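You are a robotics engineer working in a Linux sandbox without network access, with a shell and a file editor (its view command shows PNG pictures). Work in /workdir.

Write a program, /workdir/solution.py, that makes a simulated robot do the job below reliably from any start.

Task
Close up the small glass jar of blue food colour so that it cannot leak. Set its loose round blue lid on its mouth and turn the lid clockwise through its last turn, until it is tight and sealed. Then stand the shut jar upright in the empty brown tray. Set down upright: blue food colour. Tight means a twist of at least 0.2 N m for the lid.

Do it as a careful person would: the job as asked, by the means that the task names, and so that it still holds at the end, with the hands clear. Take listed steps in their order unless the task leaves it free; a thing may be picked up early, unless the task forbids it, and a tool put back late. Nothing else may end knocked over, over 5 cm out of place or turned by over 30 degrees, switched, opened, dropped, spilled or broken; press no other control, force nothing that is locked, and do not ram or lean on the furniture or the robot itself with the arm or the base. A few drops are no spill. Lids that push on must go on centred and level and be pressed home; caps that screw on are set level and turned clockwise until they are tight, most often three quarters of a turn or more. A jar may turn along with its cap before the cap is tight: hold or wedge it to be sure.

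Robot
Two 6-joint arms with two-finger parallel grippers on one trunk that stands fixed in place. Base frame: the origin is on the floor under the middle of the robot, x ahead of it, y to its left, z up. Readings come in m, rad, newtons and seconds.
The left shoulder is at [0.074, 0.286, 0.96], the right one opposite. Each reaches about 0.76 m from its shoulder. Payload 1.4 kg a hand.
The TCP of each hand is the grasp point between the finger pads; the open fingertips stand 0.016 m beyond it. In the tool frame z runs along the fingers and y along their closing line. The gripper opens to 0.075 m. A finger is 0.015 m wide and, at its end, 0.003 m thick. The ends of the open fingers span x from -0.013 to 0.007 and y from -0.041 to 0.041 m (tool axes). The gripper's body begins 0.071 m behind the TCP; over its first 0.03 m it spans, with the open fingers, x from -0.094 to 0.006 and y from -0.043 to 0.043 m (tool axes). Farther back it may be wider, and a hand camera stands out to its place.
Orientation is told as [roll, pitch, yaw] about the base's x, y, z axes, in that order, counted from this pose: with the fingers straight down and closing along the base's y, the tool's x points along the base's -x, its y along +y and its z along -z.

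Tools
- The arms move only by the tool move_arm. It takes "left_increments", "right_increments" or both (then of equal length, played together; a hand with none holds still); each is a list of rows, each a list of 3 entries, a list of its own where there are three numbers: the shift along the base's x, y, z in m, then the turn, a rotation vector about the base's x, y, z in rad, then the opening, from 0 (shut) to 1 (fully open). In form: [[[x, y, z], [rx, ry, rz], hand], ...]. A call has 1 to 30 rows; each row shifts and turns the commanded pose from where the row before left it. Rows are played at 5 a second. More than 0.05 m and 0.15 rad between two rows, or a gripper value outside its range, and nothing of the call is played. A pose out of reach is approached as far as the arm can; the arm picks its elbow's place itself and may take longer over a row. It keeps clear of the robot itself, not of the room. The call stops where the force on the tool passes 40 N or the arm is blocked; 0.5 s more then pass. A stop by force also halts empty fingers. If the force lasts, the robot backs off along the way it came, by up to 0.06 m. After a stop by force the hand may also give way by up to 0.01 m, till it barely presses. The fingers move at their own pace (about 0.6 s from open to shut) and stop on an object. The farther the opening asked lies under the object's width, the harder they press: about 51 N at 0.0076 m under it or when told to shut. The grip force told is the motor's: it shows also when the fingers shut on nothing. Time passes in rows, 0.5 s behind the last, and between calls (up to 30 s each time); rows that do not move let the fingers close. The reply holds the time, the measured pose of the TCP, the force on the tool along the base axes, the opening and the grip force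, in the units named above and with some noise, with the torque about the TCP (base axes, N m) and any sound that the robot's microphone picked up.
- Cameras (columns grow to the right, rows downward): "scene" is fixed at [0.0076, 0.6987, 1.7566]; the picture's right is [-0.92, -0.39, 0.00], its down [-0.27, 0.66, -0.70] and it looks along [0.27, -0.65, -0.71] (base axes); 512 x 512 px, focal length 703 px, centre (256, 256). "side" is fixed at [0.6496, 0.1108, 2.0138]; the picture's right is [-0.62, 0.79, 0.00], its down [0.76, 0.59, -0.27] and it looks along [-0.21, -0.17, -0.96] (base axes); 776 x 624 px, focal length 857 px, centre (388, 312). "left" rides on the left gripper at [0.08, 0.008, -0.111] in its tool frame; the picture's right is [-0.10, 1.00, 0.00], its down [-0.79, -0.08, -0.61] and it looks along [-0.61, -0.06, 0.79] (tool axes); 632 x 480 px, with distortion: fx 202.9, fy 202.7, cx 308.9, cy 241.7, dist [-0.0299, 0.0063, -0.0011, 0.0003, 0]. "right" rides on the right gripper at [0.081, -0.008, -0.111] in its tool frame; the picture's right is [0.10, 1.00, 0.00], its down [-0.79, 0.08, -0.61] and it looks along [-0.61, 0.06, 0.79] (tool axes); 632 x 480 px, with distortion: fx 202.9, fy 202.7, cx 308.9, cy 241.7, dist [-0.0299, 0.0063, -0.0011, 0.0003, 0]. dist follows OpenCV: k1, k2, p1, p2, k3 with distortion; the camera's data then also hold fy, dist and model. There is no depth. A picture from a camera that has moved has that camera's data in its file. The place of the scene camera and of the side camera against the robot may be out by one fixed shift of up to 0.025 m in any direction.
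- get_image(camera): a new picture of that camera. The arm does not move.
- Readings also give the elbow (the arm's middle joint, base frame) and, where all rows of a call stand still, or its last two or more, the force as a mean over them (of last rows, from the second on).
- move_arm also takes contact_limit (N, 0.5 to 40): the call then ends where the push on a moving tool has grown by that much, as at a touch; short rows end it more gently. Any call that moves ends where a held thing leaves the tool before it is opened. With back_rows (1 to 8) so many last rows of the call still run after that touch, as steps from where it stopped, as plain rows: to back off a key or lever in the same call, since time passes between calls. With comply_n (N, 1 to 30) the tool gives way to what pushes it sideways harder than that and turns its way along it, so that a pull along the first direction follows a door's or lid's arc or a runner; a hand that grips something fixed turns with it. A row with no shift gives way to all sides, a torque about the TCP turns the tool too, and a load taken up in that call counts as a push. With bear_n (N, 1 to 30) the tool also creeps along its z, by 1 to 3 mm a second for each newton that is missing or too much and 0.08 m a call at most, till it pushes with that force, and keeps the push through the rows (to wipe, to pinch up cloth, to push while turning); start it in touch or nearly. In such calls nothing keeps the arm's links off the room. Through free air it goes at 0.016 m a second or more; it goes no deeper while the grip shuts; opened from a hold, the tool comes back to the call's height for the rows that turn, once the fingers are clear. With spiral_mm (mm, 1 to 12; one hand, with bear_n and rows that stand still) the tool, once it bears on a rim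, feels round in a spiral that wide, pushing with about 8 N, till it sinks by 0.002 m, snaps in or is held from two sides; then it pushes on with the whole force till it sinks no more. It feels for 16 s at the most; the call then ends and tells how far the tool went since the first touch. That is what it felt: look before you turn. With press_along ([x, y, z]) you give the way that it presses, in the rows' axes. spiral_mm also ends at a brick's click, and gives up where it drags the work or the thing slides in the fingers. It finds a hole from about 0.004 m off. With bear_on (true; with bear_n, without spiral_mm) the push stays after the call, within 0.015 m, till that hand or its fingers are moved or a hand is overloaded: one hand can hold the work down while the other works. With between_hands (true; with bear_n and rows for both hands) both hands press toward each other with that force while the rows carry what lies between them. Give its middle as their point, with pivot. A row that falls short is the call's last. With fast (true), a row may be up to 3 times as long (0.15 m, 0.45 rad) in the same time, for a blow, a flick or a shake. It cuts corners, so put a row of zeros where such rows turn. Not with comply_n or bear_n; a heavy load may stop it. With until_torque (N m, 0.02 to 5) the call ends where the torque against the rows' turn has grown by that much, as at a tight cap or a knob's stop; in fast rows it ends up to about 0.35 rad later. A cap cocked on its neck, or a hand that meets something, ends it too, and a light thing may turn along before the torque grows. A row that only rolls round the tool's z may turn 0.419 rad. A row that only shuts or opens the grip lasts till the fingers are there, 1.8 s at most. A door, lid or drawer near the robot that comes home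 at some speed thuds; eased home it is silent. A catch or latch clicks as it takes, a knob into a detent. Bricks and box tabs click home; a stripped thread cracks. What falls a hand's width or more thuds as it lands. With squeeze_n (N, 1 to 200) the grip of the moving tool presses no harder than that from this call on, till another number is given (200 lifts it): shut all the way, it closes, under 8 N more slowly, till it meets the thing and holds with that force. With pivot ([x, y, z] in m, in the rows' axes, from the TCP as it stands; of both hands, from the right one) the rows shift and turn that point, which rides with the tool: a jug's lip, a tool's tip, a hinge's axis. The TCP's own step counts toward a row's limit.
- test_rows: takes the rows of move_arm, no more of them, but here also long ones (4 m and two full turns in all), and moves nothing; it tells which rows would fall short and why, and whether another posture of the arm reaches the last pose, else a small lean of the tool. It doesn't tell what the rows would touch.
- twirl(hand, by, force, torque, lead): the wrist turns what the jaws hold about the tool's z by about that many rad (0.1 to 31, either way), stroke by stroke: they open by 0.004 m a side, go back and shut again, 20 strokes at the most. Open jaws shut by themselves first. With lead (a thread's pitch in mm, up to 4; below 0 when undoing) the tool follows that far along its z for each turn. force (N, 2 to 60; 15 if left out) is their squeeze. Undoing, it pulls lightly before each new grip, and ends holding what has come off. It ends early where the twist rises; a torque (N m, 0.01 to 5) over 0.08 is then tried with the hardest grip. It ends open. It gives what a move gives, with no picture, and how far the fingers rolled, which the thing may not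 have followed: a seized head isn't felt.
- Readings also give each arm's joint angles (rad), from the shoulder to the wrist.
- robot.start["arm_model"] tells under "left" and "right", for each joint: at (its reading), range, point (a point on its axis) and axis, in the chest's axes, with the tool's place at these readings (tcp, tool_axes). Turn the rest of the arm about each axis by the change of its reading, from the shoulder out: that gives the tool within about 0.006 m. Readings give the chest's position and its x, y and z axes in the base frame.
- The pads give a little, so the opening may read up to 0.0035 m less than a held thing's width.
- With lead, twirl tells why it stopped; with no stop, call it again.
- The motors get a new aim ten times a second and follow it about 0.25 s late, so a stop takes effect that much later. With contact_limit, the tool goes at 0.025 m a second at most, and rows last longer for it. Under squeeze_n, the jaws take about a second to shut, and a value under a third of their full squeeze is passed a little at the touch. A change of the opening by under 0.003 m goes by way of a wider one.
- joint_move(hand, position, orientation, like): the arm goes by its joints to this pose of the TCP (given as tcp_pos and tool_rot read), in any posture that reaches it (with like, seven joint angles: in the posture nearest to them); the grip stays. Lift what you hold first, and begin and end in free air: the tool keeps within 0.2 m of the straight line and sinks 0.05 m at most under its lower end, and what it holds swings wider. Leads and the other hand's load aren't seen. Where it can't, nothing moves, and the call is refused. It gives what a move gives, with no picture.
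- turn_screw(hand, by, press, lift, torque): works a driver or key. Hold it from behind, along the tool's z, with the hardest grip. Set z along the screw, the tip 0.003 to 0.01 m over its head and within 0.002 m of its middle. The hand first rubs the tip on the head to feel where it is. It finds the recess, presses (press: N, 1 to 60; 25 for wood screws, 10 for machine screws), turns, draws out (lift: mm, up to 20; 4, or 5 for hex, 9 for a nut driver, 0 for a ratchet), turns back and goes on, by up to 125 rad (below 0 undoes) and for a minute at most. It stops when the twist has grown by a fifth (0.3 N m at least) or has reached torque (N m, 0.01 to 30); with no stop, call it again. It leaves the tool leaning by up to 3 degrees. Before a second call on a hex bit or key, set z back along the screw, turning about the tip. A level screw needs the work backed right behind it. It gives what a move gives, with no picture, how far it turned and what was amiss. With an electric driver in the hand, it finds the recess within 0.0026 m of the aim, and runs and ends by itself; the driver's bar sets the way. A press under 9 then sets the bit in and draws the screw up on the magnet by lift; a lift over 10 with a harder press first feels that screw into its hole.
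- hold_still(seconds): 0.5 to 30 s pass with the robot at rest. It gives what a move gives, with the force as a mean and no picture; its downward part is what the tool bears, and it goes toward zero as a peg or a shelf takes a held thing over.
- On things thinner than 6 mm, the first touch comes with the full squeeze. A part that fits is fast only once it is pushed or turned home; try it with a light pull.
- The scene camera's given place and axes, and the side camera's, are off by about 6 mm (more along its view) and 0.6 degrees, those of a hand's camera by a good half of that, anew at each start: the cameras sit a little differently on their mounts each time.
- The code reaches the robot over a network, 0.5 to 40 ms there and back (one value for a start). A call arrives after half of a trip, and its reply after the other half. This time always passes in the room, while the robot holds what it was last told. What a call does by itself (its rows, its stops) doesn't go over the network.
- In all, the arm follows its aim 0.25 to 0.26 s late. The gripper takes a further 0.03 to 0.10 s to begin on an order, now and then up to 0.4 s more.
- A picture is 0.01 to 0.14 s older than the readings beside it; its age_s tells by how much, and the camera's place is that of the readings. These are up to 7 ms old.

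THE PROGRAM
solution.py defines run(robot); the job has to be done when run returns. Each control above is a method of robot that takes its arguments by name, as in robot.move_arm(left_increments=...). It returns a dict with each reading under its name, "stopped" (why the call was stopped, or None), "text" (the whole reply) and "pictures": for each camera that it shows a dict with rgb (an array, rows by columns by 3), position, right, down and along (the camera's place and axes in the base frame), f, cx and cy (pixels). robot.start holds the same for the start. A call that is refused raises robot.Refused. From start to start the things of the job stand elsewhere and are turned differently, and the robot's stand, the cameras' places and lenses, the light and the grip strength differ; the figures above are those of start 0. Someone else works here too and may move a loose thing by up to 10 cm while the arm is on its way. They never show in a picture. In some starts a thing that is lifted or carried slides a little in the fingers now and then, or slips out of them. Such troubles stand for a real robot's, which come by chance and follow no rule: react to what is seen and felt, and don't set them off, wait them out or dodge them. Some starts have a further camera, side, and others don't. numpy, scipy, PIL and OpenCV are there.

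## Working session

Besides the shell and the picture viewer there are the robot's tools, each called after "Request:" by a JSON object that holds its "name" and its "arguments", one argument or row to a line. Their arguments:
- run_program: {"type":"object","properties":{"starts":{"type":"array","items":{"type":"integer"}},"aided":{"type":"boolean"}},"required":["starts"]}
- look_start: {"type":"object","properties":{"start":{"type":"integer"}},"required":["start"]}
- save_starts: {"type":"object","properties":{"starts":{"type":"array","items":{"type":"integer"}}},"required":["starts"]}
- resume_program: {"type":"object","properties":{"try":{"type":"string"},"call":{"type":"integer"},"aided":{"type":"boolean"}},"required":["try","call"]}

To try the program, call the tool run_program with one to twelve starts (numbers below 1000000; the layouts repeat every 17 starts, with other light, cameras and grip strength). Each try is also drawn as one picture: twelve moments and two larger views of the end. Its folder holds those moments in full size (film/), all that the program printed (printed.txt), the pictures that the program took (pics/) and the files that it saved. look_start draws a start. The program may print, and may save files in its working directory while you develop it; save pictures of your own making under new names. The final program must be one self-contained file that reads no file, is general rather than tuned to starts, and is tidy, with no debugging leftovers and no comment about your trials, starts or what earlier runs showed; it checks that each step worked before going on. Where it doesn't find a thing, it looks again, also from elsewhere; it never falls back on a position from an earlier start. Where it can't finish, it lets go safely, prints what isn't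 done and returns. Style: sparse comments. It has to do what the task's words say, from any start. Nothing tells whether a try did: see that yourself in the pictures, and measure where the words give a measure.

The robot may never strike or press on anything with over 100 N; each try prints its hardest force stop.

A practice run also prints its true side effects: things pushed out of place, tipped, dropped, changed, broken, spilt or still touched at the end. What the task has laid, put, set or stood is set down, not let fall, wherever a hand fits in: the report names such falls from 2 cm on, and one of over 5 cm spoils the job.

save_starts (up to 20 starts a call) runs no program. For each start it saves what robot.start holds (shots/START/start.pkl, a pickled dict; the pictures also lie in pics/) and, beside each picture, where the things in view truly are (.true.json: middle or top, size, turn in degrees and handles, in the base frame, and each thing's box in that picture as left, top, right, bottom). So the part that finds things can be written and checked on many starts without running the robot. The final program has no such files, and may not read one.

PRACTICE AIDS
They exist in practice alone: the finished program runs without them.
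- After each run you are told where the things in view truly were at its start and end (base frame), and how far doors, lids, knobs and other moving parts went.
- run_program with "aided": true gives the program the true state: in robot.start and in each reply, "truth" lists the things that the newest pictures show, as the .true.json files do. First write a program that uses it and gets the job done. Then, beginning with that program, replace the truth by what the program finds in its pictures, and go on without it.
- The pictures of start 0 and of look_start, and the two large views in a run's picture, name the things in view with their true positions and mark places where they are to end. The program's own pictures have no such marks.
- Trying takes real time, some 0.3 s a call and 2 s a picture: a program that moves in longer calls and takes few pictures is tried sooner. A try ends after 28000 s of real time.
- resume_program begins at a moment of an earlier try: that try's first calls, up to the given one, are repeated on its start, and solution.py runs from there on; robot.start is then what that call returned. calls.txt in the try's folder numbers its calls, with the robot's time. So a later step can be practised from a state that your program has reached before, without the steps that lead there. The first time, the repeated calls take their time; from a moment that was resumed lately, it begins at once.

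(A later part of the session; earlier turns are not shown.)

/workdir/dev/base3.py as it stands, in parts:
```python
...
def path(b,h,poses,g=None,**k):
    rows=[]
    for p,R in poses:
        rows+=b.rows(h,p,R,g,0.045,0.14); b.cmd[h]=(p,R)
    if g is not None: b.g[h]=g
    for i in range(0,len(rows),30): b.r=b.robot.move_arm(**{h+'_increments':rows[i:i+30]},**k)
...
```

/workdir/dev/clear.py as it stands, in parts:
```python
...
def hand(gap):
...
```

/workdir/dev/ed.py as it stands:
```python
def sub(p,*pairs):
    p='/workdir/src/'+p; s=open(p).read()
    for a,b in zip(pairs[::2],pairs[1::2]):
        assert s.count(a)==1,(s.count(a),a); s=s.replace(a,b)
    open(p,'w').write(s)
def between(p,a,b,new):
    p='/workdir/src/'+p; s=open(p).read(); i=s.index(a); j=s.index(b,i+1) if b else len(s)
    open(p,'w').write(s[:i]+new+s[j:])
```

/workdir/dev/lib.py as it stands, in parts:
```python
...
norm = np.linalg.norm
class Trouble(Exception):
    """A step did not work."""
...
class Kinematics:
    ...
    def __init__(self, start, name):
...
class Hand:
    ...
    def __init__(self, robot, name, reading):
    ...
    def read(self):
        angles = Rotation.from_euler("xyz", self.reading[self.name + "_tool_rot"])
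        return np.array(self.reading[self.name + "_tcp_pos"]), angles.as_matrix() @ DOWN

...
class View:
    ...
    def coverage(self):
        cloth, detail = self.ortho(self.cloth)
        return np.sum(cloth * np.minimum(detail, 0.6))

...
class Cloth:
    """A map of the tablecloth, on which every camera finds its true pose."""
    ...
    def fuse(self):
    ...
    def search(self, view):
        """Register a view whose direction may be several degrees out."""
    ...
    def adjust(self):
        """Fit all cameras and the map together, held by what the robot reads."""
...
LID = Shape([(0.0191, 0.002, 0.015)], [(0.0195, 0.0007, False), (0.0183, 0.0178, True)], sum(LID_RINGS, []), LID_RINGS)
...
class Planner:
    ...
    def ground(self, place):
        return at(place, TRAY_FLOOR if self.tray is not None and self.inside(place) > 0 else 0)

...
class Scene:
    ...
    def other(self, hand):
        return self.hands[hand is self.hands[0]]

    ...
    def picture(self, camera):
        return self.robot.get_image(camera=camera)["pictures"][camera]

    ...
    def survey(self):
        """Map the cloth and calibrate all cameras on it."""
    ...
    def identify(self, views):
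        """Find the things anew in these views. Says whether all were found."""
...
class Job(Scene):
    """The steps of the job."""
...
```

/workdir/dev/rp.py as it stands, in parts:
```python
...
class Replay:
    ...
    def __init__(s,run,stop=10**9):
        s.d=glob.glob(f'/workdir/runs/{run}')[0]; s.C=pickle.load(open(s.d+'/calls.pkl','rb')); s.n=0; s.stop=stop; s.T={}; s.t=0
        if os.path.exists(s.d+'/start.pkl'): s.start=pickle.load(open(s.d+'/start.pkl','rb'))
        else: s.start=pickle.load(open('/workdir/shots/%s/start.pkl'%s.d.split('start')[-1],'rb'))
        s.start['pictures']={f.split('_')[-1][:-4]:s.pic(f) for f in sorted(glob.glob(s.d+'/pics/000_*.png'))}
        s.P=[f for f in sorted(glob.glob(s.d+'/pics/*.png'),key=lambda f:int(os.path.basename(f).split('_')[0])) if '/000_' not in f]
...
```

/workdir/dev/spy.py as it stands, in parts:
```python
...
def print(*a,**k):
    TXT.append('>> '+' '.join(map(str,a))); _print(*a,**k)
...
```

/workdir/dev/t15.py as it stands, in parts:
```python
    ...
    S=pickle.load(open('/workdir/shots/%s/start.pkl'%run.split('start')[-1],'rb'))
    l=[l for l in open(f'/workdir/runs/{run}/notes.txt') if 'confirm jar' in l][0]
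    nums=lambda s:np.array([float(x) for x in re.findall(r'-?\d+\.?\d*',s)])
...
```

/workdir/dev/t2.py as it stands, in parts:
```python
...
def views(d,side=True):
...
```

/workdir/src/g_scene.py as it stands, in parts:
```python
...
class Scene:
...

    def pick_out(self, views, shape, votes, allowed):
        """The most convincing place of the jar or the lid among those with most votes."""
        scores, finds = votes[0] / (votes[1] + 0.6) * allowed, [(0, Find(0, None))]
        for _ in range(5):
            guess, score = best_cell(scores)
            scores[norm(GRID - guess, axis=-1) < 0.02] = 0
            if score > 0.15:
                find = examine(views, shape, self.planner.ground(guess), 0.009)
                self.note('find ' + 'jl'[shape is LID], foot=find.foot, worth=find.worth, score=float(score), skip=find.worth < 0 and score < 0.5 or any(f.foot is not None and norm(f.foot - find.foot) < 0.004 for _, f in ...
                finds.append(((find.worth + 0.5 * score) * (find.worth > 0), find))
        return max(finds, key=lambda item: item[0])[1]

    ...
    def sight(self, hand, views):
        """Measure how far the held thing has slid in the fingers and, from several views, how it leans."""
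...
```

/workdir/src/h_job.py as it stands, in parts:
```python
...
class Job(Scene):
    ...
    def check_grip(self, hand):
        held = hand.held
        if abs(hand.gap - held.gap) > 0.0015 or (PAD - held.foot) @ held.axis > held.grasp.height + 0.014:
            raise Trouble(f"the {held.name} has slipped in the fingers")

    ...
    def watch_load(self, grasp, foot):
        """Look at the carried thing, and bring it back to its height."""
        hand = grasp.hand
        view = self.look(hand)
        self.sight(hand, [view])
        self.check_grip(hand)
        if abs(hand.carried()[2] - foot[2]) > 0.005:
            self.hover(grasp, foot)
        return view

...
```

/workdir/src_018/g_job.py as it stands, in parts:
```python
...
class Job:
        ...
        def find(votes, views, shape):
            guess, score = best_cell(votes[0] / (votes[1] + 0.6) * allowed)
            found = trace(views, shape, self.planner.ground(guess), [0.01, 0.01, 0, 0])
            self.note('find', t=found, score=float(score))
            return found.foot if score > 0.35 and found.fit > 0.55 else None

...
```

View /tmp/a.png

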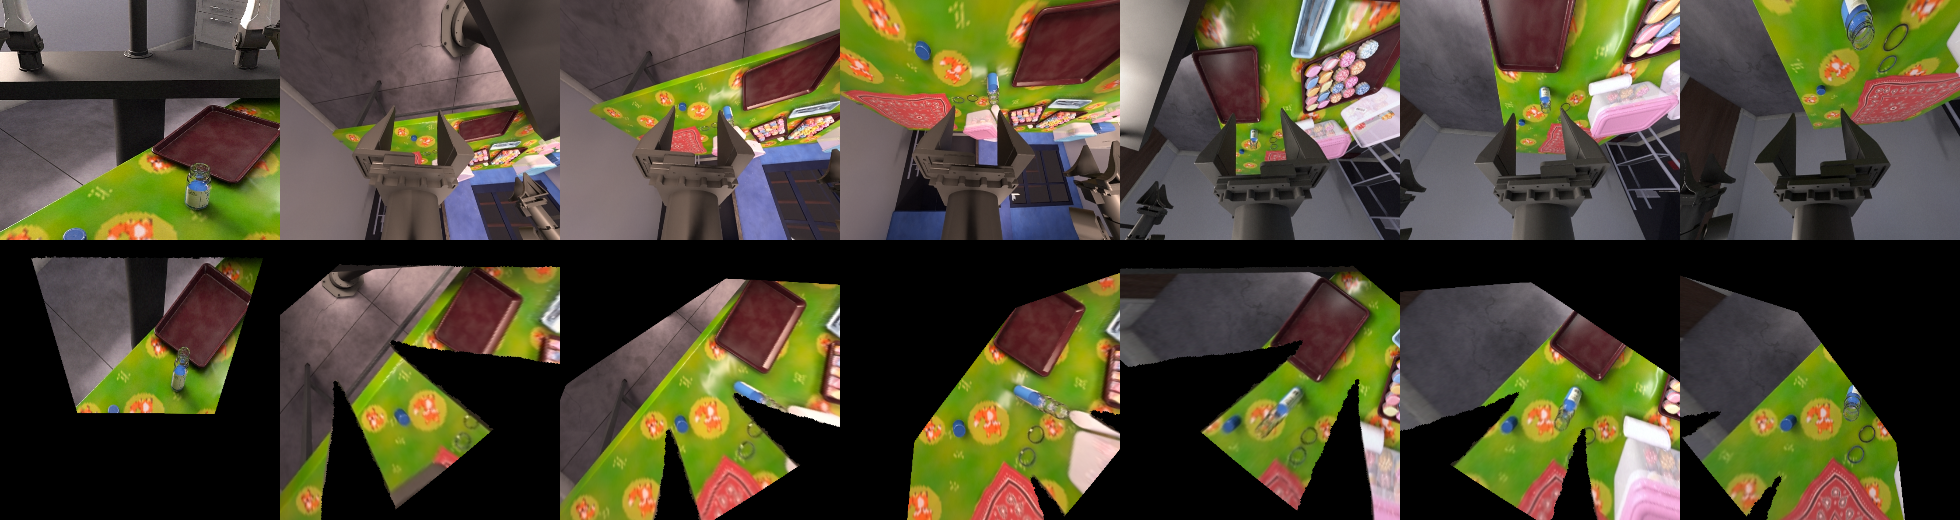

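```bash
cd /workdir/dev; cat > e.py <<'EOF'
from ed import *
between('d_see.py',"    def __init__(self, views):\n        self.views = [max","    def fuse(self):",
'''    def __init__(self, views):
        poses = [(view.place, view.axes) for view in views]
        for seed in sorted(views, key=lambda view: -view.coverage() * (0.35 if view.hand else 1)):
            for view, pose in zip(views, poses):
                view.place, view.axes = pose
            self.grow(seed, views)
            if all(sum(view.hand is other.hand for view in self.views) > 1 for other in views if other.hand):
                break
        else:
            raise Trouble("the pictures of the tablecloth do not fit together")
        for _ in range(2):
            self.adjust()

    def grow(self, seed, views):
        self.views = [seed]
        self.fuse()
        for view in views + views:
            if view not in self.views and self.search(view):
                self.views.append(view)
                self.fuse()
                if seed.hand:
                    self.adjust()

''')
EOF
python3 e.py; sh mk.sh dev/r4.py; cd /workdir/dev
cat > t32.py <<'EOF'
from rp import *
import lib,time
from lib import *
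np.set_printoptions(suppress=True,precision=1,linewidth=200)
oi=Cloth.__init__; og=Cloth.grow
mode=sys.argv[1]
for run in sorted(sum((glob.glob('/workdir/runs/'+p) for p in sys.argv[2:]),[])):
    R=Replay(os.path.basename(run)); noside='NO SIDE' in open(run+'/notes.txt').read()
    if noside: R.start['pictures'].pop('side')
    j=Job(R); seeds=[]
    def init(s,views):
        fx=[v for v in views if not v.hand]; names=[n for n in R.start['pictures'] if n not in('left','right')]
        keep=[v for n,v in zip(names,fx) if mode=='all' or mode=='scene' and n=='scene']
        global ALL; ALL=keep+[v for v in views if v.hand]; oi(s,ALL)
    def grow(s,seed,views): seeds.append(ALL.index(seed)); og(s,seed,views)
    Cloth.__init__=init; Cloth.grow=grow; t=time.time(); W=[]
    j.note=lambda tag,**k: W.append('%s%.2f'%(tag[-1],k['worth'])) if tag.startswith('find') and k['worth']>0 and not k['skip'] else None
    try: V=j.survey(); ok=j.identify(V)
    except Trouble as e: print(run,e,seeds); continue
    T=R.T
    print(os.path.basename(run),ok,'seeds',seeds,'n',len(V),'/',len(ALL),'fixed',[int(v.coverage()) for v in ALL if not v.hand],[bool(p) for p in j.fixed.values()],'marks',len(j.cloth.marks),ok and ((j.jar-T['jar']['centre'])[:2]*1e3,(j.lid-T['lid']['centre'])[:2]*1e3,(j.planner.tray[0]-T['tray']['centre'])[:2]*1e3),*W,'%.0fs'%(time.time()-t),flush=True)
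EOF
export OMP_NUM_THREADS=1; timeout 570 python3 t32.py scene '024*' > /tmp/o1 2>&1 & timeout 570 python3 t32.py scene '025*' > /tmp/o2 2>&1; wait; cat /tmp/o1 /tmp/o2 | sed 's/array//g'
```

```text
024_start22 True seeds [0] n 7 / 7 fixed [36933] [True, False] marks 76 (([0.4, 0.8]), ([ 0.6, -0.1]), ([-1., -1.])) j0.27 j0.11 l0.49 11s
024_start23 True seeds [0] n 7 / 7 fixed [32788] [True, False] marks 93 (([ 0.9, -0.7]), ([-0.3, -0.7]), ([0., 0.])) j0.35 l0.47 11s
024_start24 True seeds [0] n 7 / 7 fixed [31106] [True, False] marks 84 (([ 0.9, -0.9]), ([ 0.5, -1.1]), ([-1., -1.])) j0.35 j0.02 j0.07 j0.02 l0.47 l0.04 l0.07 11s
024_start25 True seeds [0] n 7 / 7 fixed [21157] [True, False] marks 87 (([ 0.8, -0.5]), ([ 0.5, -1. ]), ([ 0., -1.])) j0.35 l0.44 12s
024_start26 True seeds [0] n 7 / 7 fixed [25414] [True, False] marks 85 (([0.8, 1. ]), ([0.4, 0.7]), ([-4.,  1.])) j0.34 j0.04 j0.07 l0.49 11s
024_start27 True seeds [0] n 7 / 7 fixed [18739] [True, False] marks 101 (([ 3. , -0.7]), ([ 3.1, -1.4]), ([ 1., -0.])) j0.30 j0.02 j0.13 l0.46 11s
024_start28 True seeds [0] n 7 / 7 fixed [33167] [True, False] marks 96 (([ 1.9, -1.2]), ([ 1.9, -0.7]), ([ 0., -1.])) j0.34 l0.47 11s
024_start30 True seeds [0] n 7 / 7 fixed [33516] [True, False] marks 84 (([ 0.3, -0.5]), ([ 0.3, -0.7]), ([-0., -1.])) j0.33 l0.38 l0.01 10s
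024_start31 True seeds [0] n 7 / 7 fixed [29905] [True, False] marks 100 (([ 3.3, -0. ]), ([1.9, 0. ]), ([2., 0.])) j0.34 l0.47 10s
024_start34 True seeds [0] n 7 / 7 fixed [23129] [True, False] marks 87 (([ 0.7, -1.1]), ([ 0.9, -1.1]), ([ 1., -1.])) j0.42 l0.48 10s
025_start35 True seeds [0] n 7 / 7 fixed [25616] [True, False] marks 82 (([-0.7, -0.6]), ([-0.7, -0.7]), ([-2., -2.])) j0.32 j0.10 l0.46 11s
025_start36 True seeds [0] n 7 / 7 fixed [20154] [True] marks 85 (([0.8, 0.4]), ([ 0.1, -0.8]), ([ 0., -1.])) j0.35 j0.06 l0.46 12s
025_start37 True seeds [0] n 7 / 7 fixed [17008] [True] marks 74 (([ 0.5, -1.2]), ([-0.3, -1.5]), ([ 0., -1.])) j0.32 j0.04 l0.47 l0.14 11s
025_start38 True seeds [0] n 7 / 7 fixed [22774] [True] marks 91 (([-0.7, -2.9]), ([-0.6, -3. ]), ([ 0., -2.])) j0.39 l0.47 11s
025_start39 True seeds [0, 3] n 7 / 7 fixed [14392] [True] marks 81 (([-1. , -1.1]), ([-2.3, -1.2]), ([-3., -1.])) j0.31 l0.46 18s
025_start40 True seeds [0] n 7 / 7 fixed [41773] [True] marks 93 (([1.9, 0.3]), ([0.9, 0.7]), ([ 0., -2.])) j0.40 l0.48 11s
025_start41 True seeds [0] n 7 / 7 fixed [29522] [True] marks 83 (([ 3.5, -2.6]), ([ 2.4, -2.6]), ([ 1., -3.])) j0.37 l0.45 11s
025_start43 True seeds [0] n 7 / 7 fixed [30010] [True, False] marks 87 (([1.5, 0.4]), ([0.9, 0.2]), ([-2.,  1.])) j0.38 j0.10 j0.07 j0.05 l0.50 10s
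025_start46 True seeds [0] n 7 / 7 fixed [30984] [True, False] marks 86 (([ 0.4, -0.8]), ([-0.2,  0. ]), ([-2., -1.])) j0.39 l0.48 10s
025_start49 True seeds [0] n 7 / 7 fixed [34150] [True] marks 92 (([1.5, 0.3]), ([ 1.1, -1.1]), ([-1., -1.])) j0.35 j0.04 l0.48 10s
```

```bash
cd /workdir/dev; export OMP_NUM_THREADS=1; timeout 570 python3 t32.py none '024*' > /tmp/o1 2>&1 & timeout 570 python3 t32.py none '025*' > /tmp/o2 2>&1; wait; cat /tmp/o1 /tmp/o2 | sed 's/array//g'
```

```text
024_start22 True seeds [2] n 6 / 6 fixed [] [False, False] marks 84 (([0.7, 1.2]), ([ 0.6, -0.2]), ([-1., -1.])) j0.26 l0.50 12s
024_start23 True seeds [1] n 6 / 6 fixed [] [False, False] marks 85 (([ 1.5, -0.5]), ([ 0.3, -0.1]), ([ 0., -2.])) j0.39 j0.02 l0.48 12s
024_start24 True seeds [1] n 6 / 6 fixed [] [False, False] marks 91 (([ 1.1, -1.2]), ([ 0.6, -1.5]), ([-1., -1.])) j0.36 j0.09 j0.01 l0.46 l0.11 l0.11 12s
024_start25 True seeds [1] n 6 / 6 fixed [] [False, False] marks 95 (([ 2.3, -0.4]), ([ 2.7, -1. ]), ([ 2., -1.])) j0.33 l0.48 l0.02 12s
024_start26 True seeds [1] n 6 / 6 fixed [] [False, False] marks 79 (([0.3, 0.2]), ([-1.3, -0.6]), ([-2.,  1.])) j0.37 j0.08 l0.50 12s
024_start27 True seeds [1] n 6 / 6 fixed [] [False, False] marks 101 (([ 2.6, -0.7]), ([ 1.9, -1.1]), ([ 1., -0.])) j0.24 l0.49 12s
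024_start28 True seeds [2] n 6 / 6 fixed [] [False, False] marks 93 (([ 2. , -0.8]), ([2.3, 0.8]), ([ 0., -1.])) j0.34 j0.18 l0.48 12s
024_start30 True seeds [1] n 6 / 6 fixed [] [False, False] marks 83 (([-0.3, -0.1]), ([ 0.4, -0.6]), ([-0., -1.])) j0.36 l0.44 l0.04 12s
024_start31 True seeds [1] n 6 / 6 fixed [] [False, False] marks 98 (([ 1.2, -0.2]), ([ 0.5, -0.2]), ([0., 0.])) j0.33 l0.49 12s
024_start34 True seeds [1] n 6 / 6 fixed [] [False, False] marks 86 (([-0.2, -1.1]), ([-0.1, -1.6]), ([ 1., -1.])) j0.40 l0.48 12s
025_start35 True seeds [2] n 6 / 6 fixed [] [False, False] marks 87 (([-0.7, -0.5]), ([-0.3, -0.3]), ([-2., -2.])) j0.32 j0.01 j0.04 l0.48 12s
025_start36 True seeds [1] n 6 / 6 fixed [] [False] marks 86 (([ 1. , -0.1]), ([-0.4, -2.1]), ([ 0., -1.])) j0.33 j0.09 l0.45 12s
025_start37 True seeds [1] n 6 / 6 fixed [] [False] marks 80 (([ 0.7, -0.8]), ([-0.2, -1.1]), ([-2., -1.])) j0.34 l0.48 l0.04 13s
025_start38 True seeds [1] n 6 / 6 fixed [] [False] marks 88 (([-0. , -1.6]), ([ 0.2, -1.3]), ([ 0., -2.])) j0.42 l0.46 13s
025_start39 True seeds [2] n 6 / 6 fixed [] [False] marks 82 (([-0.3, -0.7]), ([-1.2, -0.7]), ([-3., -1.])) j0.30 l0.48 12s
025_start40 True seeds [1] n 6 / 6 fixed [] [False] marks 94 (([2.3, 0.3]), ([1.4, 0.6]), ([ 0., -2.])) j0.36 j0.05 l0.50 13s
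025_start41 True seeds [1] n 6 / 6 fixed [] [False] marks 86 (([ 1.1, -0.5]), ([ 0.6, -1.2]), ([-1., -1.])) j0.38 j0.15 l0.44 13s
025_start43 True seeds [1] n 6 / 6 fixed [] [False, False] marks 90 (([ 1.2, -0. ]), ([-0.1, -0.5]), ([ 0., -1.])) j0.37 j0.09 j0.05 j0.06 l0.49 l0.11 12s
025_start46 True seeds [1] n 6 / 6 fixed [] [False, False] marks 87 (([ 0.5, -0.8]), ([-0.4,  0.4]), ([-2., -1.])) j0.39 l0.49 12s
025_start49 True seeds [2] n 6 / 6 fixed [] [False] marks 88 (([1.5, 0. ]), ([ 1. , -1.5]), ([-1., -1.])) j0.37 j0.02 l0.50 12s
```

```bash
cd /workdir/dev; cat > e.py <<'EOF'
from ed import *
sub('g_scene.py',
'''    def pick_out(self, views, shape, votes, allowed):
        """The most convincing place of the jar or the lid among those with most votes."""
''','''    def pick_out(self, views, shape, votes, allowed):
        """The most convincing place of the jar or the lid among those with most votes."""
''',
'''                finds.append(((find.worth + 0.5 * score) * (find.worth > 0), find))
''','''                expected = shape is LID or self.jar is not None and norm(find.foot - self.jar) < 0.15
                if find.worth > (0 if expected else 0.17):
                    finds.append((find.worth + 0.5 * score + 0.1 * expected, find))
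''')
sub('h_job.py',
'''        self.sight(hand, [view])
        self.check_grip(hand)
''','''        self.sight(hand, [view])
        setattr(self, hand.held.name, self.planner.ground(foot))
        self.check_grip(hand)
''')
EOF
python3 e.py; sh mk.sh dev/r4.py; cd /workdir/dev; OMP_NUM_THREADS=1 timeout 550 python3 mock.py base | cut -c1-8 | tr '\n' ' '; cd ..; python3 dev/s.py 025_start49 025_start41 025_start46| cut -c1-500
```

```text
0 ok 3s  1 ok 2s  2 ok 3s  3 ok 2s  4 ok 3s  5 ok 3s  6 ok 2s  7 ok 3s  8 ok 2s  9 ok 2s  10 ok 1s 11 ok 2s 12 ok 3s 13 ok 2s 14 ok 6s 15 ok 3s 16 ok 2s 025_start49 worth {'jar': -0.22, 'lid': 0.46} err 57.5 sight 0.68 tilt 2 
   
   >> NO SIDE
   
   >> STALE fetch lid [-11. -31.   0.]
   seating (0 None None None None) shift jar (0.77 l-22/56 l-1/56 [521 -45 760.] 0.01) 
   >> Looking again, as the lid is not where it was.
   seating (0 None None None None) shift jar (0.73 l-22/62 l+11/62 [521 -45 760.] 0.01) seating (0.82 r+70/42 r+29/42 [525 -47 860.] 0.12) 
   >> STALE seat jar [73.  9.  0.]
   
   >> Looking again, as the jar is not where it was.
   P capping (0.71 r+77/84 l-57/44) [turned=271.05 twist=0.64] shift jar (0.90 r+28/48 r+50/48 [430 144 763.] 0.03) SLIDE#300[ -3.  -2. -30.] 
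   >> Looking again, as the jar has slipped in the fingers.
   aside place=[522 -52 760.] shift jar (0.90 r+28/48 r+50/48 [430 144 763.] 0.03) SLIDE#346[ -2.  -1. -35.] 
   >> Looking again, as the jar has slipped in the fingers.
   aside place=[528 -53 760.] shift jar (0.90 r+28/48 r+50/48 [430 144 763.] 0.03) 
   >> DONE 449.6 439 turned 271 J [433 149 813] y-144 t0 L [433 149 857] y36 t0
025_start41 worth {'jar': 0.19, 'lid': -1.56} err 85.0 sight 0.66 tilt 2 
   
   >> NO SIDE
   
   >> STALE fetch lid [-23. -85.   0.]
   seating (0.94 r+9/36 r+20/36 [635 -86 860.] 0.12) 
   >> Looking again, as the lid is not where it was.
   seating (0.94 r+18/36 r+20/36 [634 -85 860.] 0.12) P capping (0 None None) shift jar (0.31 r+20/48 r+16/48 [ 504 -169 760.] 0.01) capping (0.20 r+64/79 l-66/52) [turned=273.73 twist=0.74] 
   >> STALE stand tray [-71.  57.   0.]
   shift jar (0.90 r+17/48 r+131/48 [229 191 763.] 0.03) 
   >> Looking again, as the tray is not where it was.
   aside place=[326 67 763.] 
   >> DONE 410.3 393 turned 274 J [327  72 813] y-30 t0 L [327  72 857] y120 t0
025_start46 worth {'jar': -0.4, 'lid': 0.42} err 21.1 sight 0.55 tilt 2 
   seating (0.76 r+1/16 r+8/16 [ 514 -233 860.] 0.12) P capping (0 None None) shift jar (0.63 r+9/48 r+25/48 [ 442 -122 760.] 0.01) SLIDE#110[ 1.  1. -6.] capping (0.82 r+73/84 l-67/44) [turned=271.52 twist=0.61] 
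   >> STALE stand tray [ 41. -51.   0.]
   shift jar (0.90 r+25/48 r+50/48 [397 107 763.] 0.03) 
   >> Looking again, as the tray is not where it was.
   aside place=[ 448 -105 760.] 
   >> STALE stand jar [-14.  48.   0.]
   shift jar (0.90 r+33/48 r+57/48 [356 160 763.] 0.03) 
   >> Looking again, as the jar is not where it was.
   shift jar (0.90 r+27/48 r+57/48 [356 158 763.] 0.03) 
   >> DONE 386.0 411 turned 272 J [364 167 813] y-171 t0 L [364 167 857] y101 t0
```

Request:
{"name": "run_program", "arguments": {
  "starts": [39,48,50,51,52,53,54,55,56,57],
  "aided": true
}}

```text
start 39: the program ran to its end; ended at 414 s after 406 calls; force stops 0; side effects: none; picture: runs/026_start39/film.png
truly, at the start (base frame, m): blue food colour jar middle [0.562, 0.106, 0.81], turned 147.0 degrees; rack tray top [0.345, 0.191, 0.763], turned 53.0 degrees; spare tray middle [0.345, 0.191, 0.768], turned 53.0 degrees; lid middle [0.658, -0.106, 0.769], turned -45.0 degrees; dessert fork middle [0.334, 0.501, 0.767], turned -43.0 degrees; leaf jelly middle [0.465, 0.466, 0.773]; leaf jelly middle [0.5, 0.45, 0.773]; fork tray middle [0.333, 0.517, 0.768], turned -44.0 degrees; leaf jelly middle [0.536, 0.443, 0.773]; dessert fork middle [0.332, 0.534, 0.767], turned 137.0 degrees
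truly, at the end (base frame, m): blue food colour jar middle [0.351, 0.196, 0.813], turned 161.0 degrees; rack tray top [0.345, 0.191, 0.763], turned 53.0 degrees; lid middle [0.351, 0.196, 0.857], turned 80.0 degrees; spare tray middle [0.345, 0.191, 0.768], turned 53.0 degrees; dessert fork middle [0.334, 0.501, 0.767], turned -43.0 degrees; leaf jelly middle [0.465, 0.466, 0.773]; fork tray middle [0.333, 0.517, 0.768], turned -44.0 degrees; leaf jelly middle [0.5, 0.45, 0.773]; dessert fork middle [0.332, 0.534, 0.767], turned 137.0 degrees; leaf jelly middle [0.536, 0.443, 0.773]; leaf jelly middle [0.481, 0.514, 0.773]; leaf jelly middle [0.51, 0.492, 0.773]; leaf jelly middle [0.569, 0.428, 0.773]; leaf jelly middle [0.545, 0.486, 0.773]; blossom jelly middle [0.503, 0.559, 0.771]; leaf jelly middle [0.581, 0.469, 0.773]
NO SIDE
STALE seat jar [ 33. -45.   0.]
Looking again, as the jar is not where it was.
STALE stand tray [-1. 51.  0.]
Looking again, as the tray is not where it was.
DONE 413.9 406 turned 271 J [351 196 813] y161 t0 L [351 196 857] y80 t0

start 48: the program ran to its end; ended at 456 s after 450 calls; force stops 0; side effects: none; picture: runs/026_start48/film.png
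truly, at the start (base frame, m): blue food colour jar middle [0.752, -0.148, 0.81], turned 118.0 degrees; rack tray top [0.448, 0.062, 0.763], turned 30.0 degrees; spare tray middle [0.448, 0.062, 0.768], turned 30.0 degrees; lid middle [0.658, -0.177, 0.769], turned -45.0 degrees; dessert fork middle [0.334, 0.43, 0.767], turned -43.0 degrees
truly, at the end (base frame, m): blue food colour jar middle [0.452, 0.067, 0.813], turned 158.0 degrees; rack tray top [0.449, 0.061, 0.763], turned 30.0 degrees; dessert fork middle [0.334, 0.43, 0.767], turned -43.0 degrees; fork tray middle [0.333, 0.446, 0.768], turned -44.0 degrees; dessert fork middle [0.333, 0.463, 0.767], turned 137.0 degrees; leaf jelly middle [0.465, 0.395, 0.773]; leaf jelly middle [0.5, 0.379, 0.773]; leaf jelly middle [0.481, 0.443, 0.773]; leaf jelly middle [0.51, 0.421, 0.773]; leaf jelly middle [0.536, 0.372, 0.773]; lid middle [0.452, 0.067, 0.857], turned 61.0 degrees; rose jelly middle [0.371, 0.557, 0.773]; leaf jelly middle [0.545, 0.415, 0.773]; blossom jelly middle [0.503, 0.488, 0.771]; leaf jelly middle [0.569, 0.357, 0.773]; blossom jelly middle [0.543, 0.469, 0.771]
NO SIDE
STALE tighten jar [-77. -33.   0.]
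Looking again, as the jar is not where it was.
STALE stand tray [19. 87.  0.]
Looking again, as the tray is not where it was.
DONE 456.2 450 turned 271 J [452  67 813] y158 t0 L [452  67 857] y61 t0

start 50: the program ran to its end; ended at 380 s after 385 calls; force stops 0; side effects: none; picture: runs/026_start50/film.png
truly, at the start (base frame, m): blue food colour jar middle [0.464, -0.175, 0.81], turned -22.0 degrees; rack tray top [0.289, 0.168, 0.763], turned -132.0 degrees; spare tray middle [0.289, 0.168, 0.768], turned -132.0 degrees; lid middle [0.622, -0.212, 0.769], turned -45.0 degrees; dessert fork middle [0.298, 0.395, 0.767], turned -43.0 degrees; leaf jelly middle [0.43, 0.359, 0.773]; leaf jelly middle [0.465, 0.344, 0.773]; fork tray middle [0.298, 0.411, 0.768], turned -44.0 degrees; leaf jelly middle [0.5, 0.337, 0.773]; dessert fork middle [0.297, 0.427, 0.767], turned 137.0 degrees; leaf jelly middle [0.533, 0.322, 0.773]; leaf jelly middle [0.475, 0.385, 0.773]; leaf jelly middle [0.445, 0.407, 0.773]; leaf jelly middle [0.568, 0.313, 0.773]; tall cup middle [0.634, 0.222, 0.783], turned 156.0 degrees; leaf jelly middle [0.51, 0.38, 0.773]
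truly, at the end (base frame, m): blue food colour jar middle [0.294, 0.173, 0.813], turned 19.0 degrees; rack tray top [0.289, 0.168, 0.763], turned -132.0 degrees; lid middle [0.294, 0.173, 0.857], turned 94.0 degrees; dessert fork middle [0.298, 0.395, 0.767], turned -43.0 degrees; fork tray middle [0.298, 0.411, 0.768], turned -44.0 degrees; leaf jelly middle [0.43, 0.359, 0.773]; dessert fork middle [0.297, 0.427, 0.767], turned 137.0 degrees; leaf jelly middle [0.465, 0.344, 0.773]; leaf jelly middle [0.445, 0.407, 0.773]; leaf jelly middle [0.475, 0.385, 0.773]; spare tray middle [0.289, 0.168, 0.768], turned -132.0 degrees; leaf jelly middle [0.5, 0.337, 0.773]; blossom jelly middle [0.467, 0.452, 0.771]; rose jelly middle [0.336, 0.522, 0.773]; leaf jelly middle [0.51, 0.38, 0.773]; leaf jelly middle [0.533, 0.322, 0.773]
NO SIDE
STALE seat jar [ 6. 75.  0.]
Looking again, as the jar is not where it was.
STALE stand tray [16. 28.  0.]
Looking again, as the jar has slipped in the fingers.
DONE 380.1 385 turned 271 J [294 173 813] y19 t0 L [294 173 857] y94 t0

start 51: the program ran to its end; ended at 359 s after 372 calls; force stops 0; side effects: none; picture: runs/026_start51/film.png
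truly, at the start (base frame, m): blue food colour jar middle [0.51, -0.165, 0.81], turned -102.0 degrees; rack tray top [0.273, 0.127, 0.763], turned -153.0 degrees; spare tray middle [0.273, 0.127, 0.768], turned -153.0 degrees; lid middle [0.587, -0.177, 0.769], turned -45.0 degrees; hair tie middle [0.634, 0.076, 0.762]; leaf jelly middle [0.429, 0.379, 0.773]; leaf jelly middle [0.395, 0.395, 0.773]; tall cup middle [0.598, 0.258, 0.783], turned 156.0 degrees; leaf jelly middle [0.465, 0.372, 0.773]; leaf jelly middle [0.498, 0.357, 0.773]; dessert fork middle [0.263, 0.43, 0.767], turned -43.0 degrees
truly, at the end (base frame, m): blue food colour jar middle [0.276, 0.129, 0.813], turned -33.0 degrees; rack tray top [0.273, 0.127, 0.763], turned -153.0 degrees; leaf jelly middle [0.395, 0.395, 0.773]; lid middle [0.276, 0.129, 0.857], turned 116.0 degrees; leaf jelly middle [0.429, 0.379, 0.773]; dessert fork middle [0.263, 0.43, 0.767], turned -43.0 degrees; leaf jelly middle [0.41, 0.443, 0.773]; leaf jelly middle [0.465, 0.372, 0.773]; fork tray middle [0.262, 0.446, 0.768], turned -44.0 degrees; leaf jelly middle [0.44, 0.421, 0.773]; dessert fork middle [0.262, 0.463, 0.767], turned 137.0 degrees; leaf jelly middle [0.475, 0.415, 0.773]; leaf jelly middle [0.498, 0.357, 0.773]; blossom jelly middle [0.432, 0.488, 0.771]; leaf jelly middle [0.511, 0.398, 0.773]; blossom jelly middle [0.472, 0.469, 0.771]
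STALE fetch lid [ 78. -62.   0.]
Looking again, as the lid is not where it was.
STALE seat jar [15. 23.  0.]
Looking again, as the jar is not where it was.
DONE 359.2 372 turned 271 J [276 129 813] y-33 t0 L [276 129 857] y116 t0

start 52: the program ran to its end; ended at 418 s after 437 calls; force stops 0; side effects: none; picture: runs/026_start52/film.png
truly, at the start (base frame, m): blue food colour jar middle [0.465, 0.071, 0.81], turned -33.0 degrees; rack tray top [0.336, 0.244, 0.763], turned -136.0 degrees; spare tray middle [0.336, 0.244, 0.768], turned -136.0 degrees; leaf jelly middle [0.43, 0.501, 0.773]; leaf jelly middle [0.465, 0.485, 0.773]; dessert fork middle [0.298, 0.536, 0.767], turned -43.0 degrees; leaf jelly middle [0.5, 0.478, 0.773]; lid middle [0.622, -0.071, 0.769], turned -45.0 degrees; hair tie middle [0.67, 0.182, 0.762]; leaf jelly middle [0.533, 0.463, 0.773]; tall cup middle [0.634, 0.364, 0.783], turned 156.0 degrees; fork tray middle [0.298, 0.552, 0.768], turned -44.0 degrees; leaf jelly middle [0.568, 0.454, 0.773]
truly, at the end (base frame, m): blue food colour jar middle [0.345, 0.244, 0.813], turned -59.0 degrees; rack tray top [0.336, 0.244, 0.763], turned -136.0 degrees; lid middle [0.345, 0.244, 0.857], turned 39.0 degrees; spare tray middle [0.336, 0.244, 0.768], turned -136.0 degrees; leaf jelly middle [0.43, 0.501, 0.773]; leaf jelly middle [0.465, 0.485, 0.773]; dessert fork middle [0.298, 0.536, 0.767], turned -43.0 degrees; leaf jelly middle [0.5, 0.478, 0.773]; fork tray middle [0.298, 0.552, 0.768], turned -44.0 degrees; leaf jelly middle [0.533, 0.463, 0.773]; leaf jelly middle [0.475, 0.527, 0.773]; leaf jelly middle [0.445, 0.549, 0.773]; dessert fork middle [0.297, 0.569, 0.767], turned 137.0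 degrees; leaf jelly middle [0.51, 0.521, 0.773]; leaf jelly middle [0.568, 0.454, 0.773]; leaf jelly middle [0.546, 0.504, 0.773]
STALE fetch lid [ 44. -24.   0.]
Looking again, as the lid is not where it was.
Looking again, as the jar is not where it was.
Looking again, as the jar is not where it was.
STALE stand tray [79. 17.  0.]
Looking again, as the tray is not where it was.
DONE 418.1 437 turned 271 J [345 244 813] y-59 t0 L [345 244 857] y39 t0

start 53: the program ran to its end; ended at 353 s after 351 calls; force stops 0; side effects: none; picture: runs/026_start53/film.png
truly, at the start (base frame, m): blue food colour jar middle [0.588, -0.049, 0.81], turned -137.0 degrees; rack tray top [0.42, 0.143, 0.763], turned -64.0 degrees; spare tray middle [0.42, 0.143, 0.768], turned -64.0 degrees; lid middle [0.658, -0.106, 0.769], turned -45.0 degrees; dessert fork middle [0.334, 0.501, 0.767], turned -43.0 degrees; leaf jelly middle [0.465, 0.465, 0.773]; leaf jelly middle [0.5, 0.45, 0.773]; fork tray middle [0.333, 0.517, 0.768], turned -44.0 degrees; leaf jelly middle [0.536, 0.443, 0.773]; leaf jelly middle [0.569, 0.428, 0.773]; dessert fork middle [0.333, 0.534, 0.767], turned 137.0 degrees; hair tie crimp middle [0.689, 0.13, 0.762], turned -45.0 degrees; leaf jelly middle [0.51, 0.491, 0.773]
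truly, at the end (base frame, m): blue food colour jar middle [0.422, 0.147, 0.813], turned -112.0 degrees; rack tray top [0.42, 0.143, 0.763], turned -64.0 degrees; lid middle [0.422, 0.147, 0.857], turned 31.0 degrees; dessert fork middle [0.334, 0.501, 0.767], turned -43.0 degrees; leaf jelly middle [0.465, 0.465, 0.773]; fork tray middle [0.333, 0.517, 0.768], turned -44.0 degrees; leaf jelly middle [0.5, 0.45, 0.773]; spare tray middle [0.42, 0.143, 0.768], turned -64.0 degrees; dessert fork middle [0.333, 0.534, 0.767], turned 137.0 degrees; leaf jelly middle [0.536, 0.443, 0.773]; leaf jelly middle [0.481, 0.513, 0.773]; leaf jelly middle [0.51, 0.491, 0.773]; leaf jelly middle [0.569, 0.428, 0.773]; leaf jelly middle [0.545, 0.486, 0.773]; blossom jelly middle [0.503, 0.558, 0.771]; leaf jelly middle [0.603, 0.419, 0.773]
NO SIDE
STALE fetch jar [44. 71.  0.]
Looking again, as the jar is not where it was.
STALE tighten jar [13. 34.  0.]
Looking again, as the jar is not where it was.
DONE 352.7 351 turned 273 J [422 147 813] y-112 t0 L [422 147 857] y31 t0

start 54: the program ran to its end; ended at 428 s after 442 calls; force stops 0; side effects: none; picture: runs/026_start54/film.png
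truly, at the start (base frame, m): blue food colour jar middle [0.579, -0.084, 0.81], turned 128.0 degrees; rack tray top [0.39, 0.113, 0.763], turned 51.0 degrees; spare tray middle [0.39, 0.113, 0.768], turned 51.0 degrees; lid middle [0.552, -0.141, 0.769], turned -45.0 degrees; hair tie crimp middle [0.583, 0.095, 0.762], turned -45.0 degrees; hair tie middle [0.599, 0.111, 0.762]; tall cup middle [0.563, 0.293, 0.783], turned 156.0 degrees; leaf jelly middle [0.394, 0.414, 0.773]; hair tie crimp middle [0.648, 0.058, 0.762], turned -45.0 degrees; leaf jelly middle [0.359, 0.43, 0.773]; leaf jelly middle [0.43, 0.408, 0.773]; leaf jelly middle [0.463, 0.393, 0.773]
truly, at the end (base frame, m): blue food colour jar middle [0.392, 0.116, 0.813], turned 158.0 degrees; rack tray top [0.39, 0.113, 0.763], turned 51.0 degrees; leaf jelly middle [0.359, 0.43, 0.773]; leaf jelly middle [0.394, 0.414, 0.773]; leaf jelly middle [0.43, 0.408, 0.773]; lid middle [0.392, 0.116, 0.857], turned 41.0 degrees; leaf jelly middle [0.404, 0.456, 0.773]; leaf jelly middle [0.463, 0.393, 0.773]; leaf jelly middle [0.375, 0.478, 0.773]; leaf jelly middle [0.439, 0.451, 0.773]; dessert fork middle [0.228, 0.465, 0.767], turned -43.0 degrees; leaf jelly middle [0.497, 0.384, 0.773]; leaf jelly middle [0.475, 0.434, 0.773]; fork tray middle [0.227, 0.482, 0.768], turned -44.0 degrees; dessert fork middle [0.226, 0.498, 0.767], turned 137.0 degrees; blossom jelly middle [0.396, 0.523, 0.771]
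STALE fetch lid [ 66. -36.   0.]
Looking again, as the lid is not where it was.
STALE stand tray [42. 70.  0.]
Looking again, as the jar has slipped in the fingers.
Looking again, as the jar has slipped in the fingers.
DONE 427.9 442 turned 274 J [392 116 813] y158 t0 L [392 116 857] y41 t0

start 55: the program ran to its end; ended at 348 s after 350 calls; force stops 0; side effects: none; picture: runs/026_start55/film.png
truly, at the start (base frame, m): blue food colour jar middle [0.552, -0.165, 0.81], turned -92.0 degrees; rack tray top [0.32, 0.11, 0.763], turned -124.0 degrees; spare tray middle [0.32, 0.11, 0.768], turned -124.0 degrees; lid middle [0.622, -0.212, 0.769], turned -45.0 degrees; dessert fork middle [0.298, 0.395, 0.767], turned -43.0 degrees; leaf jelly middle [0.43, 0.36, 0.773]; leaf jelly middle [0.465, 0.344, 0.773]; fork tray middle [0.298, 0.411, 0.768], turned -44.0 degrees; leaf jelly middle [0.5, 0.337, 0.773]; dessert fork middle [0.297, 0.428, 0.767], turned 137.0 degrees; leaf jelly middle [0.533, 0.322, 0.773]; leaf jelly middle [0.475, 0.386, 0.773]; leaf jelly middle [0.445, 0.407, 0.773]; leaf jelly middle [0.567, 0.313, 0.773]; tall cup middle [0.634, 0.223, 0.783], turned 156.0 degrees; leaf jelly middle [0.51, 0.38, 0.773]
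truly, at the end (base frame, m): blue food colour jar middle [0.324, 0.115, 0.813], turned -49.0 degrees; rack tray top [0.32, 0.11, 0.763], turned -124.0 degrees; dessert fork middle [0.298, 0.395, 0.767], turned -43.0 degrees; fork tray middle [0.298, 0.411, 0.768], turned -44.0 degrees; leaf jelly middle [0.43, 0.36, 0.773]; lid middle [0.324, 0.115, 0.857], turned 92.0 degrees; dessert fork middle [0.297, 0.428, 0.767], turned 137.0 degrees; leaf jelly middle [0.465, 0.344, 0.773]; leaf jelly middle [0.445, 0.407, 0.773]; leaf jelly middle [0.475, 0.386, 0.773]; leaf jelly middle [0.5, 0.337, 0.773]; blossom jelly middle [0.467, 0.453, 0.771]; leaf jelly middle [0.51, 0.38, 0.773]; rose jelly middle [0.336, 0.522, 0.773]; leaf jelly middle [0.533, 0.322, 0.773]; blossom jelly middle [0.508, 0.433, 0.771]
NO SIDE
STALE fetch jar [-65.  73.   0.]
Looking again, as the jar is not where it was.
STALE tighten jar [ 46. -67.   0.]
Looking again, as the jar is not where it was.
DONE 348.2 350 turned 271 J [324 115 813] y-49 t0 L [324 115 857] y92 t0

start 56: the program ran to its end; ended at 376 s after 362 calls; force stops 0; side effects: none; picture: runs/026_start56/film.png
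truly, at the start (base frame, m): blue food colour jar middle [0.562, 0.106, 0.81], turned 147.0 degrees; rack tray top [0.345, 0.191, 0.763], turned 53.0 degrees; spare tray middle [0.345, 0.191, 0.768], turned 53.0 degrees; dessert fork middle [0.334, 0.501, 0.767], turned -43.0 degrees; leaf jelly middle [0.465, 0.466, 0.773]; leaf jelly middle [0.5, 0.45, 0.773]; fork tray middle [0.333, 0.517, 0.768], turned -44.0 degrees; leaf jelly middle [0.536, 0.443, 0.773]; leaf jelly middle [0.569, 0.428, 0.773]; lid middle [0.658, -0.106, 0.769], turned -45.0 degrees; dessert fork middle [0.332, 0.534, 0.767], turned 137.0 degrees; tall cup middle [0.669, 0.329, 0.783], turned 156.0 degrees; leaf jelly middle [0.51, 0.492, 0.773]
truly, at the end (base frame, m): blue food colour jar middle [0.351, 0.2, 0.813], turned 168.0 degrees; rack tray top [0.345, 0.191, 0.763], turned 53.0 degrees; lid middle [0.351, 0.2, 0.857], turned 86.0 degrees; spare tray middle [0.345, 0.191, 0.768], turned 53.0 degrees; dessert fork middle [0.334, 0.501, 0.767], turned -43.0 degrees; leaf jelly middle [0.465, 0.466, 0.773]; fork tray middle [0.333, 0.517, 0.768], turned -44.0 degrees; leaf jelly middle [0.5, 0.45, 0.773]; dessert fork middle [0.332, 0.534, 0.767], turned 137.0 degrees; leaf jelly middle [0.536, 0.443, 0.773]; leaf jelly middle [0.481, 0.514, 0.773]; leaf jelly middle [0.51, 0.492, 0.773]; leaf jelly middle [0.569, 0.428, 0.773]; leaf jelly middle [0.545, 0.486, 0.773]; blossom jelly middle [0.503, 0.559, 0.771]; leaf jelly middle [0.603, 0.419, 0.773]
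NO SIDE
STALE fetch lid [-32.  -5.   0.]
Looking again, as the lid is not where it was.
STALE stand jar [-40.   2.   0.]
Looking again, as the jar is not where it was.
DONE 376.1 362 turned 272 J [351 200 813] y168 t0 L [351 200 857] y86 t0

start 57: the program ran to its end; ended at 392 s after 401 calls; force stops 0; side effects: none; picture: runs/026_start57/film.png
truly, at the start (base frame, m): blue food colour jar middle [0.532, -0.077, 0.81], turned -25.0 degrees; rack tray top [0.288, 0.164, 0.763], turned 35.0 degrees; spare tray middle [0.288, 0.164, 0.768], turned 35.0 degrees; dessert fork middle [0.334, 0.43, 0.767], turned -43.0 degrees; leaf jelly middle [0.465, 0.395, 0.773]; lid middle [0.658, -0.177, 0.769], turned -45.0 degrees; leaf jelly middle [0.5, 0.379, 0.773]; fork tray middle [0.333, 0.446, 0.768], turned -44.0 degrees; leaf jelly middle [0.536, 0.372, 0.773]; leaf jelly middle [0.569, 0.357, 0.773]; dessert fork middle [0.333, 0.463, 0.767], turned 137.0 degrees; leaf jelly middle [0.51, 0.421, 0.773]; leaf jelly middle [0.481, 0.443, 0.773]; leaf jelly middle [0.603, 0.348, 0.773]; tall cup middle [0.669, 0.258, 0.783], turned 156.0 degrees; leaf jelly middle [0.545, 0.415, 0.773]
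truly, at the end (base frame, m): blue food colour jar middle [0.289, 0.169, 0.813], turned 8.0 degrees; rack tray top [0.289, 0.164, 0.763], turned 35.0 degrees; lid middle [0.289, 0.169, 0.857], turned 91.0 degrees; dessert fork middle [0.334, 0.43, 0.767], turned -43.0 degrees; fork tray middle [0.333, 0.446, 0.768], turned -44.0 degrees; dessert fork middle [0.333, 0.463, 0.767], turned 137.0 degrees; leaf jelly middle [0.465, 0.395, 0.773]; spare tray middle [0.289, 0.164, 0.768], turned 35.0 degrees; leaf jelly middle [0.5, 0.379, 0.773]; leaf jelly middle [0.481, 0.443, 0.773]; leaf jelly middle [0.51, 0.421, 0.773]; leaf jelly middle [0.536, 0.372, 0.773]; rose jelly middle [0.371, 0.557, 0.773]; leaf jelly middle [0.545, 0.415, 0.773]; blossom jelly middle [0.503, 0.488, 0.771]; leaf jelly middle [0.569, 0.357, 0.773]
STALE fetch lid [-1. 28.  0.]
Looking again, as the jar is not where it was.
Looking again, as the jar is not where it was.
STALE tighten jar [26. 69.  0.]
Looking again, as the jar is not where it was.
DONE 391.4 401 turned 277 J [289 169 813] y8 t0 L [289 169 857] y91 t0
```

```bash
cd /workdir; for s in 52 57; do grep -B3 -A1 "Looking again, as the jar is not" runs/026_start$s/notes.txt | cut -c1-140 | head -12; echo ==; done; grep -h "turn turned" runs/026_start52/notes.txt | cut -c1-130
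```

```text
54 #43 find l foot=[623. -77. 760.] worth=0.12 score=0.27 | J [465  71 810] y-33 t0 L [622 -71 769] y-45 t0
60 #45 seating m=(0.94 r+22/36 r+42/36 [464.  70. 860.] 0.12) | J [465  71 810] y-33 t0 L [622 -71 769] y-45 t0
66 #52 confirm jar foot=[455.  62. 760.] worth=0.27 n=1 | J [465  71 810] y-33 t0 L [622 -71 769] y-45 t0
>> Looking again, as the jar is not where it was.
70 #60 tray middle=[336. 244. 760.] | J [465  71 810] y-33 t0 L [622 -71 769] y-45 t0
--
85 #75 confirm lid foot=[621. -72. 760.] worth=0.44 n=3 | J [465  71 810] y-33 t0 L [622 -71 769] y-45 t0
96 #86 took lid gap=38.10 foot=[621. -72. 760.] | J [465  71 810] y-33 t0 L [623 -72 769] y-45 t0
102 #94 confirm jar foot=[464.  70. 760.] worth=0.32 n=3 | J [465  71 810] y-33 t0 L [437  46 918] y-25 t0
>> Looking again, as the jar is not where it was.
109 #103 tray middle=[336. 244. 760.] | J [465  71 810] y-33 t0 L [407  19 991] y-25 t1
==
>> STALE fetch lid [-1. 28.  0.]
30 #28 seating m=(0.94 r+14/36 r+25/36 [535. -77. 860.] 0.12) | J [532 -77 810] y-25 t0 L [ 658 -177  769] y-45 t0
48 #35 confirm jar foot=[535. -78. 760.] worth=-0.40 n=1 | J [532 -77 810] y-25 t0 L [ 658 -177  769] y-45 t0
>> Looking again, as the jar is not where it was.
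52 #43 tray middle=[290. 164. 760.] | J [532 -77 810] y-25 t0 L [ 658 -177  769] y-45 t0
--
52 #43 find l foot=[548. -57. 760.] worth=0.20 score=0.39 | J [532 -77 810] y-25 t0 L [ 658 -177  769] y-45 t0
57 #45 seating m=(0.94 r+26/36 r+12/36 [ 652. -171.  860.] 0.12) | J [532 -77 810] y-25 t0 L [ 658 -177  769] y-45 t0
62 #52 confirm jar foot=[ 656. -168.  760.] worth=-0.19 n=3 | J [532 -77 810] y-25 t0 L [ 658 -177  769] y-45 t0
>> Looking again, as the jar is not where it was.
68 #60 tray middle=[290. 164. 760.] | J [532 -77 810] y-25 t0 L [ 658 -177  769] y-45 t0
--
==
223 #220 turn turned=62.92 twist=0.10 T=0.07 | J [434  41 810] y-33 t1 L [434  40 857] y-87 t1
241 #237 turn turned=125.68 twist=0.10 T=0.11 | J [434  41 810] y-33 t1 L [434  40 856] y-150 t1
258 #252 turn turned=188.66 twist=0.08 T=0.07 | J [434  41 810] y-33 t1 L [433  40 856] y147 t1
275 #268 turn turned=251.17 twist=0.23 T=0.25 | J [434  41 810] y-33 t1 L [433  40 855] y84 t1
288 #280 turn turned=260.74 twist=0.28 T=0.37 | J [434  41 810] y-33 t1 L [433  41 855] y75 t1
288 #281 turn turned=264.87 twist=0.33 T=0.41 | J [434  41 810] y-33 t1 L [434  41 855] y71 t1
289 #282 turn turned=268.46 twist=0.34 T=0.44 | J [434  41 810] y-33 t1 L [434  41 855] y67 t1
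290 #283 turn turned=271.27 twist=0.60 T=0.69 | J [434  41 810] y-33 t0 L [434  41 855] y64 t0
```

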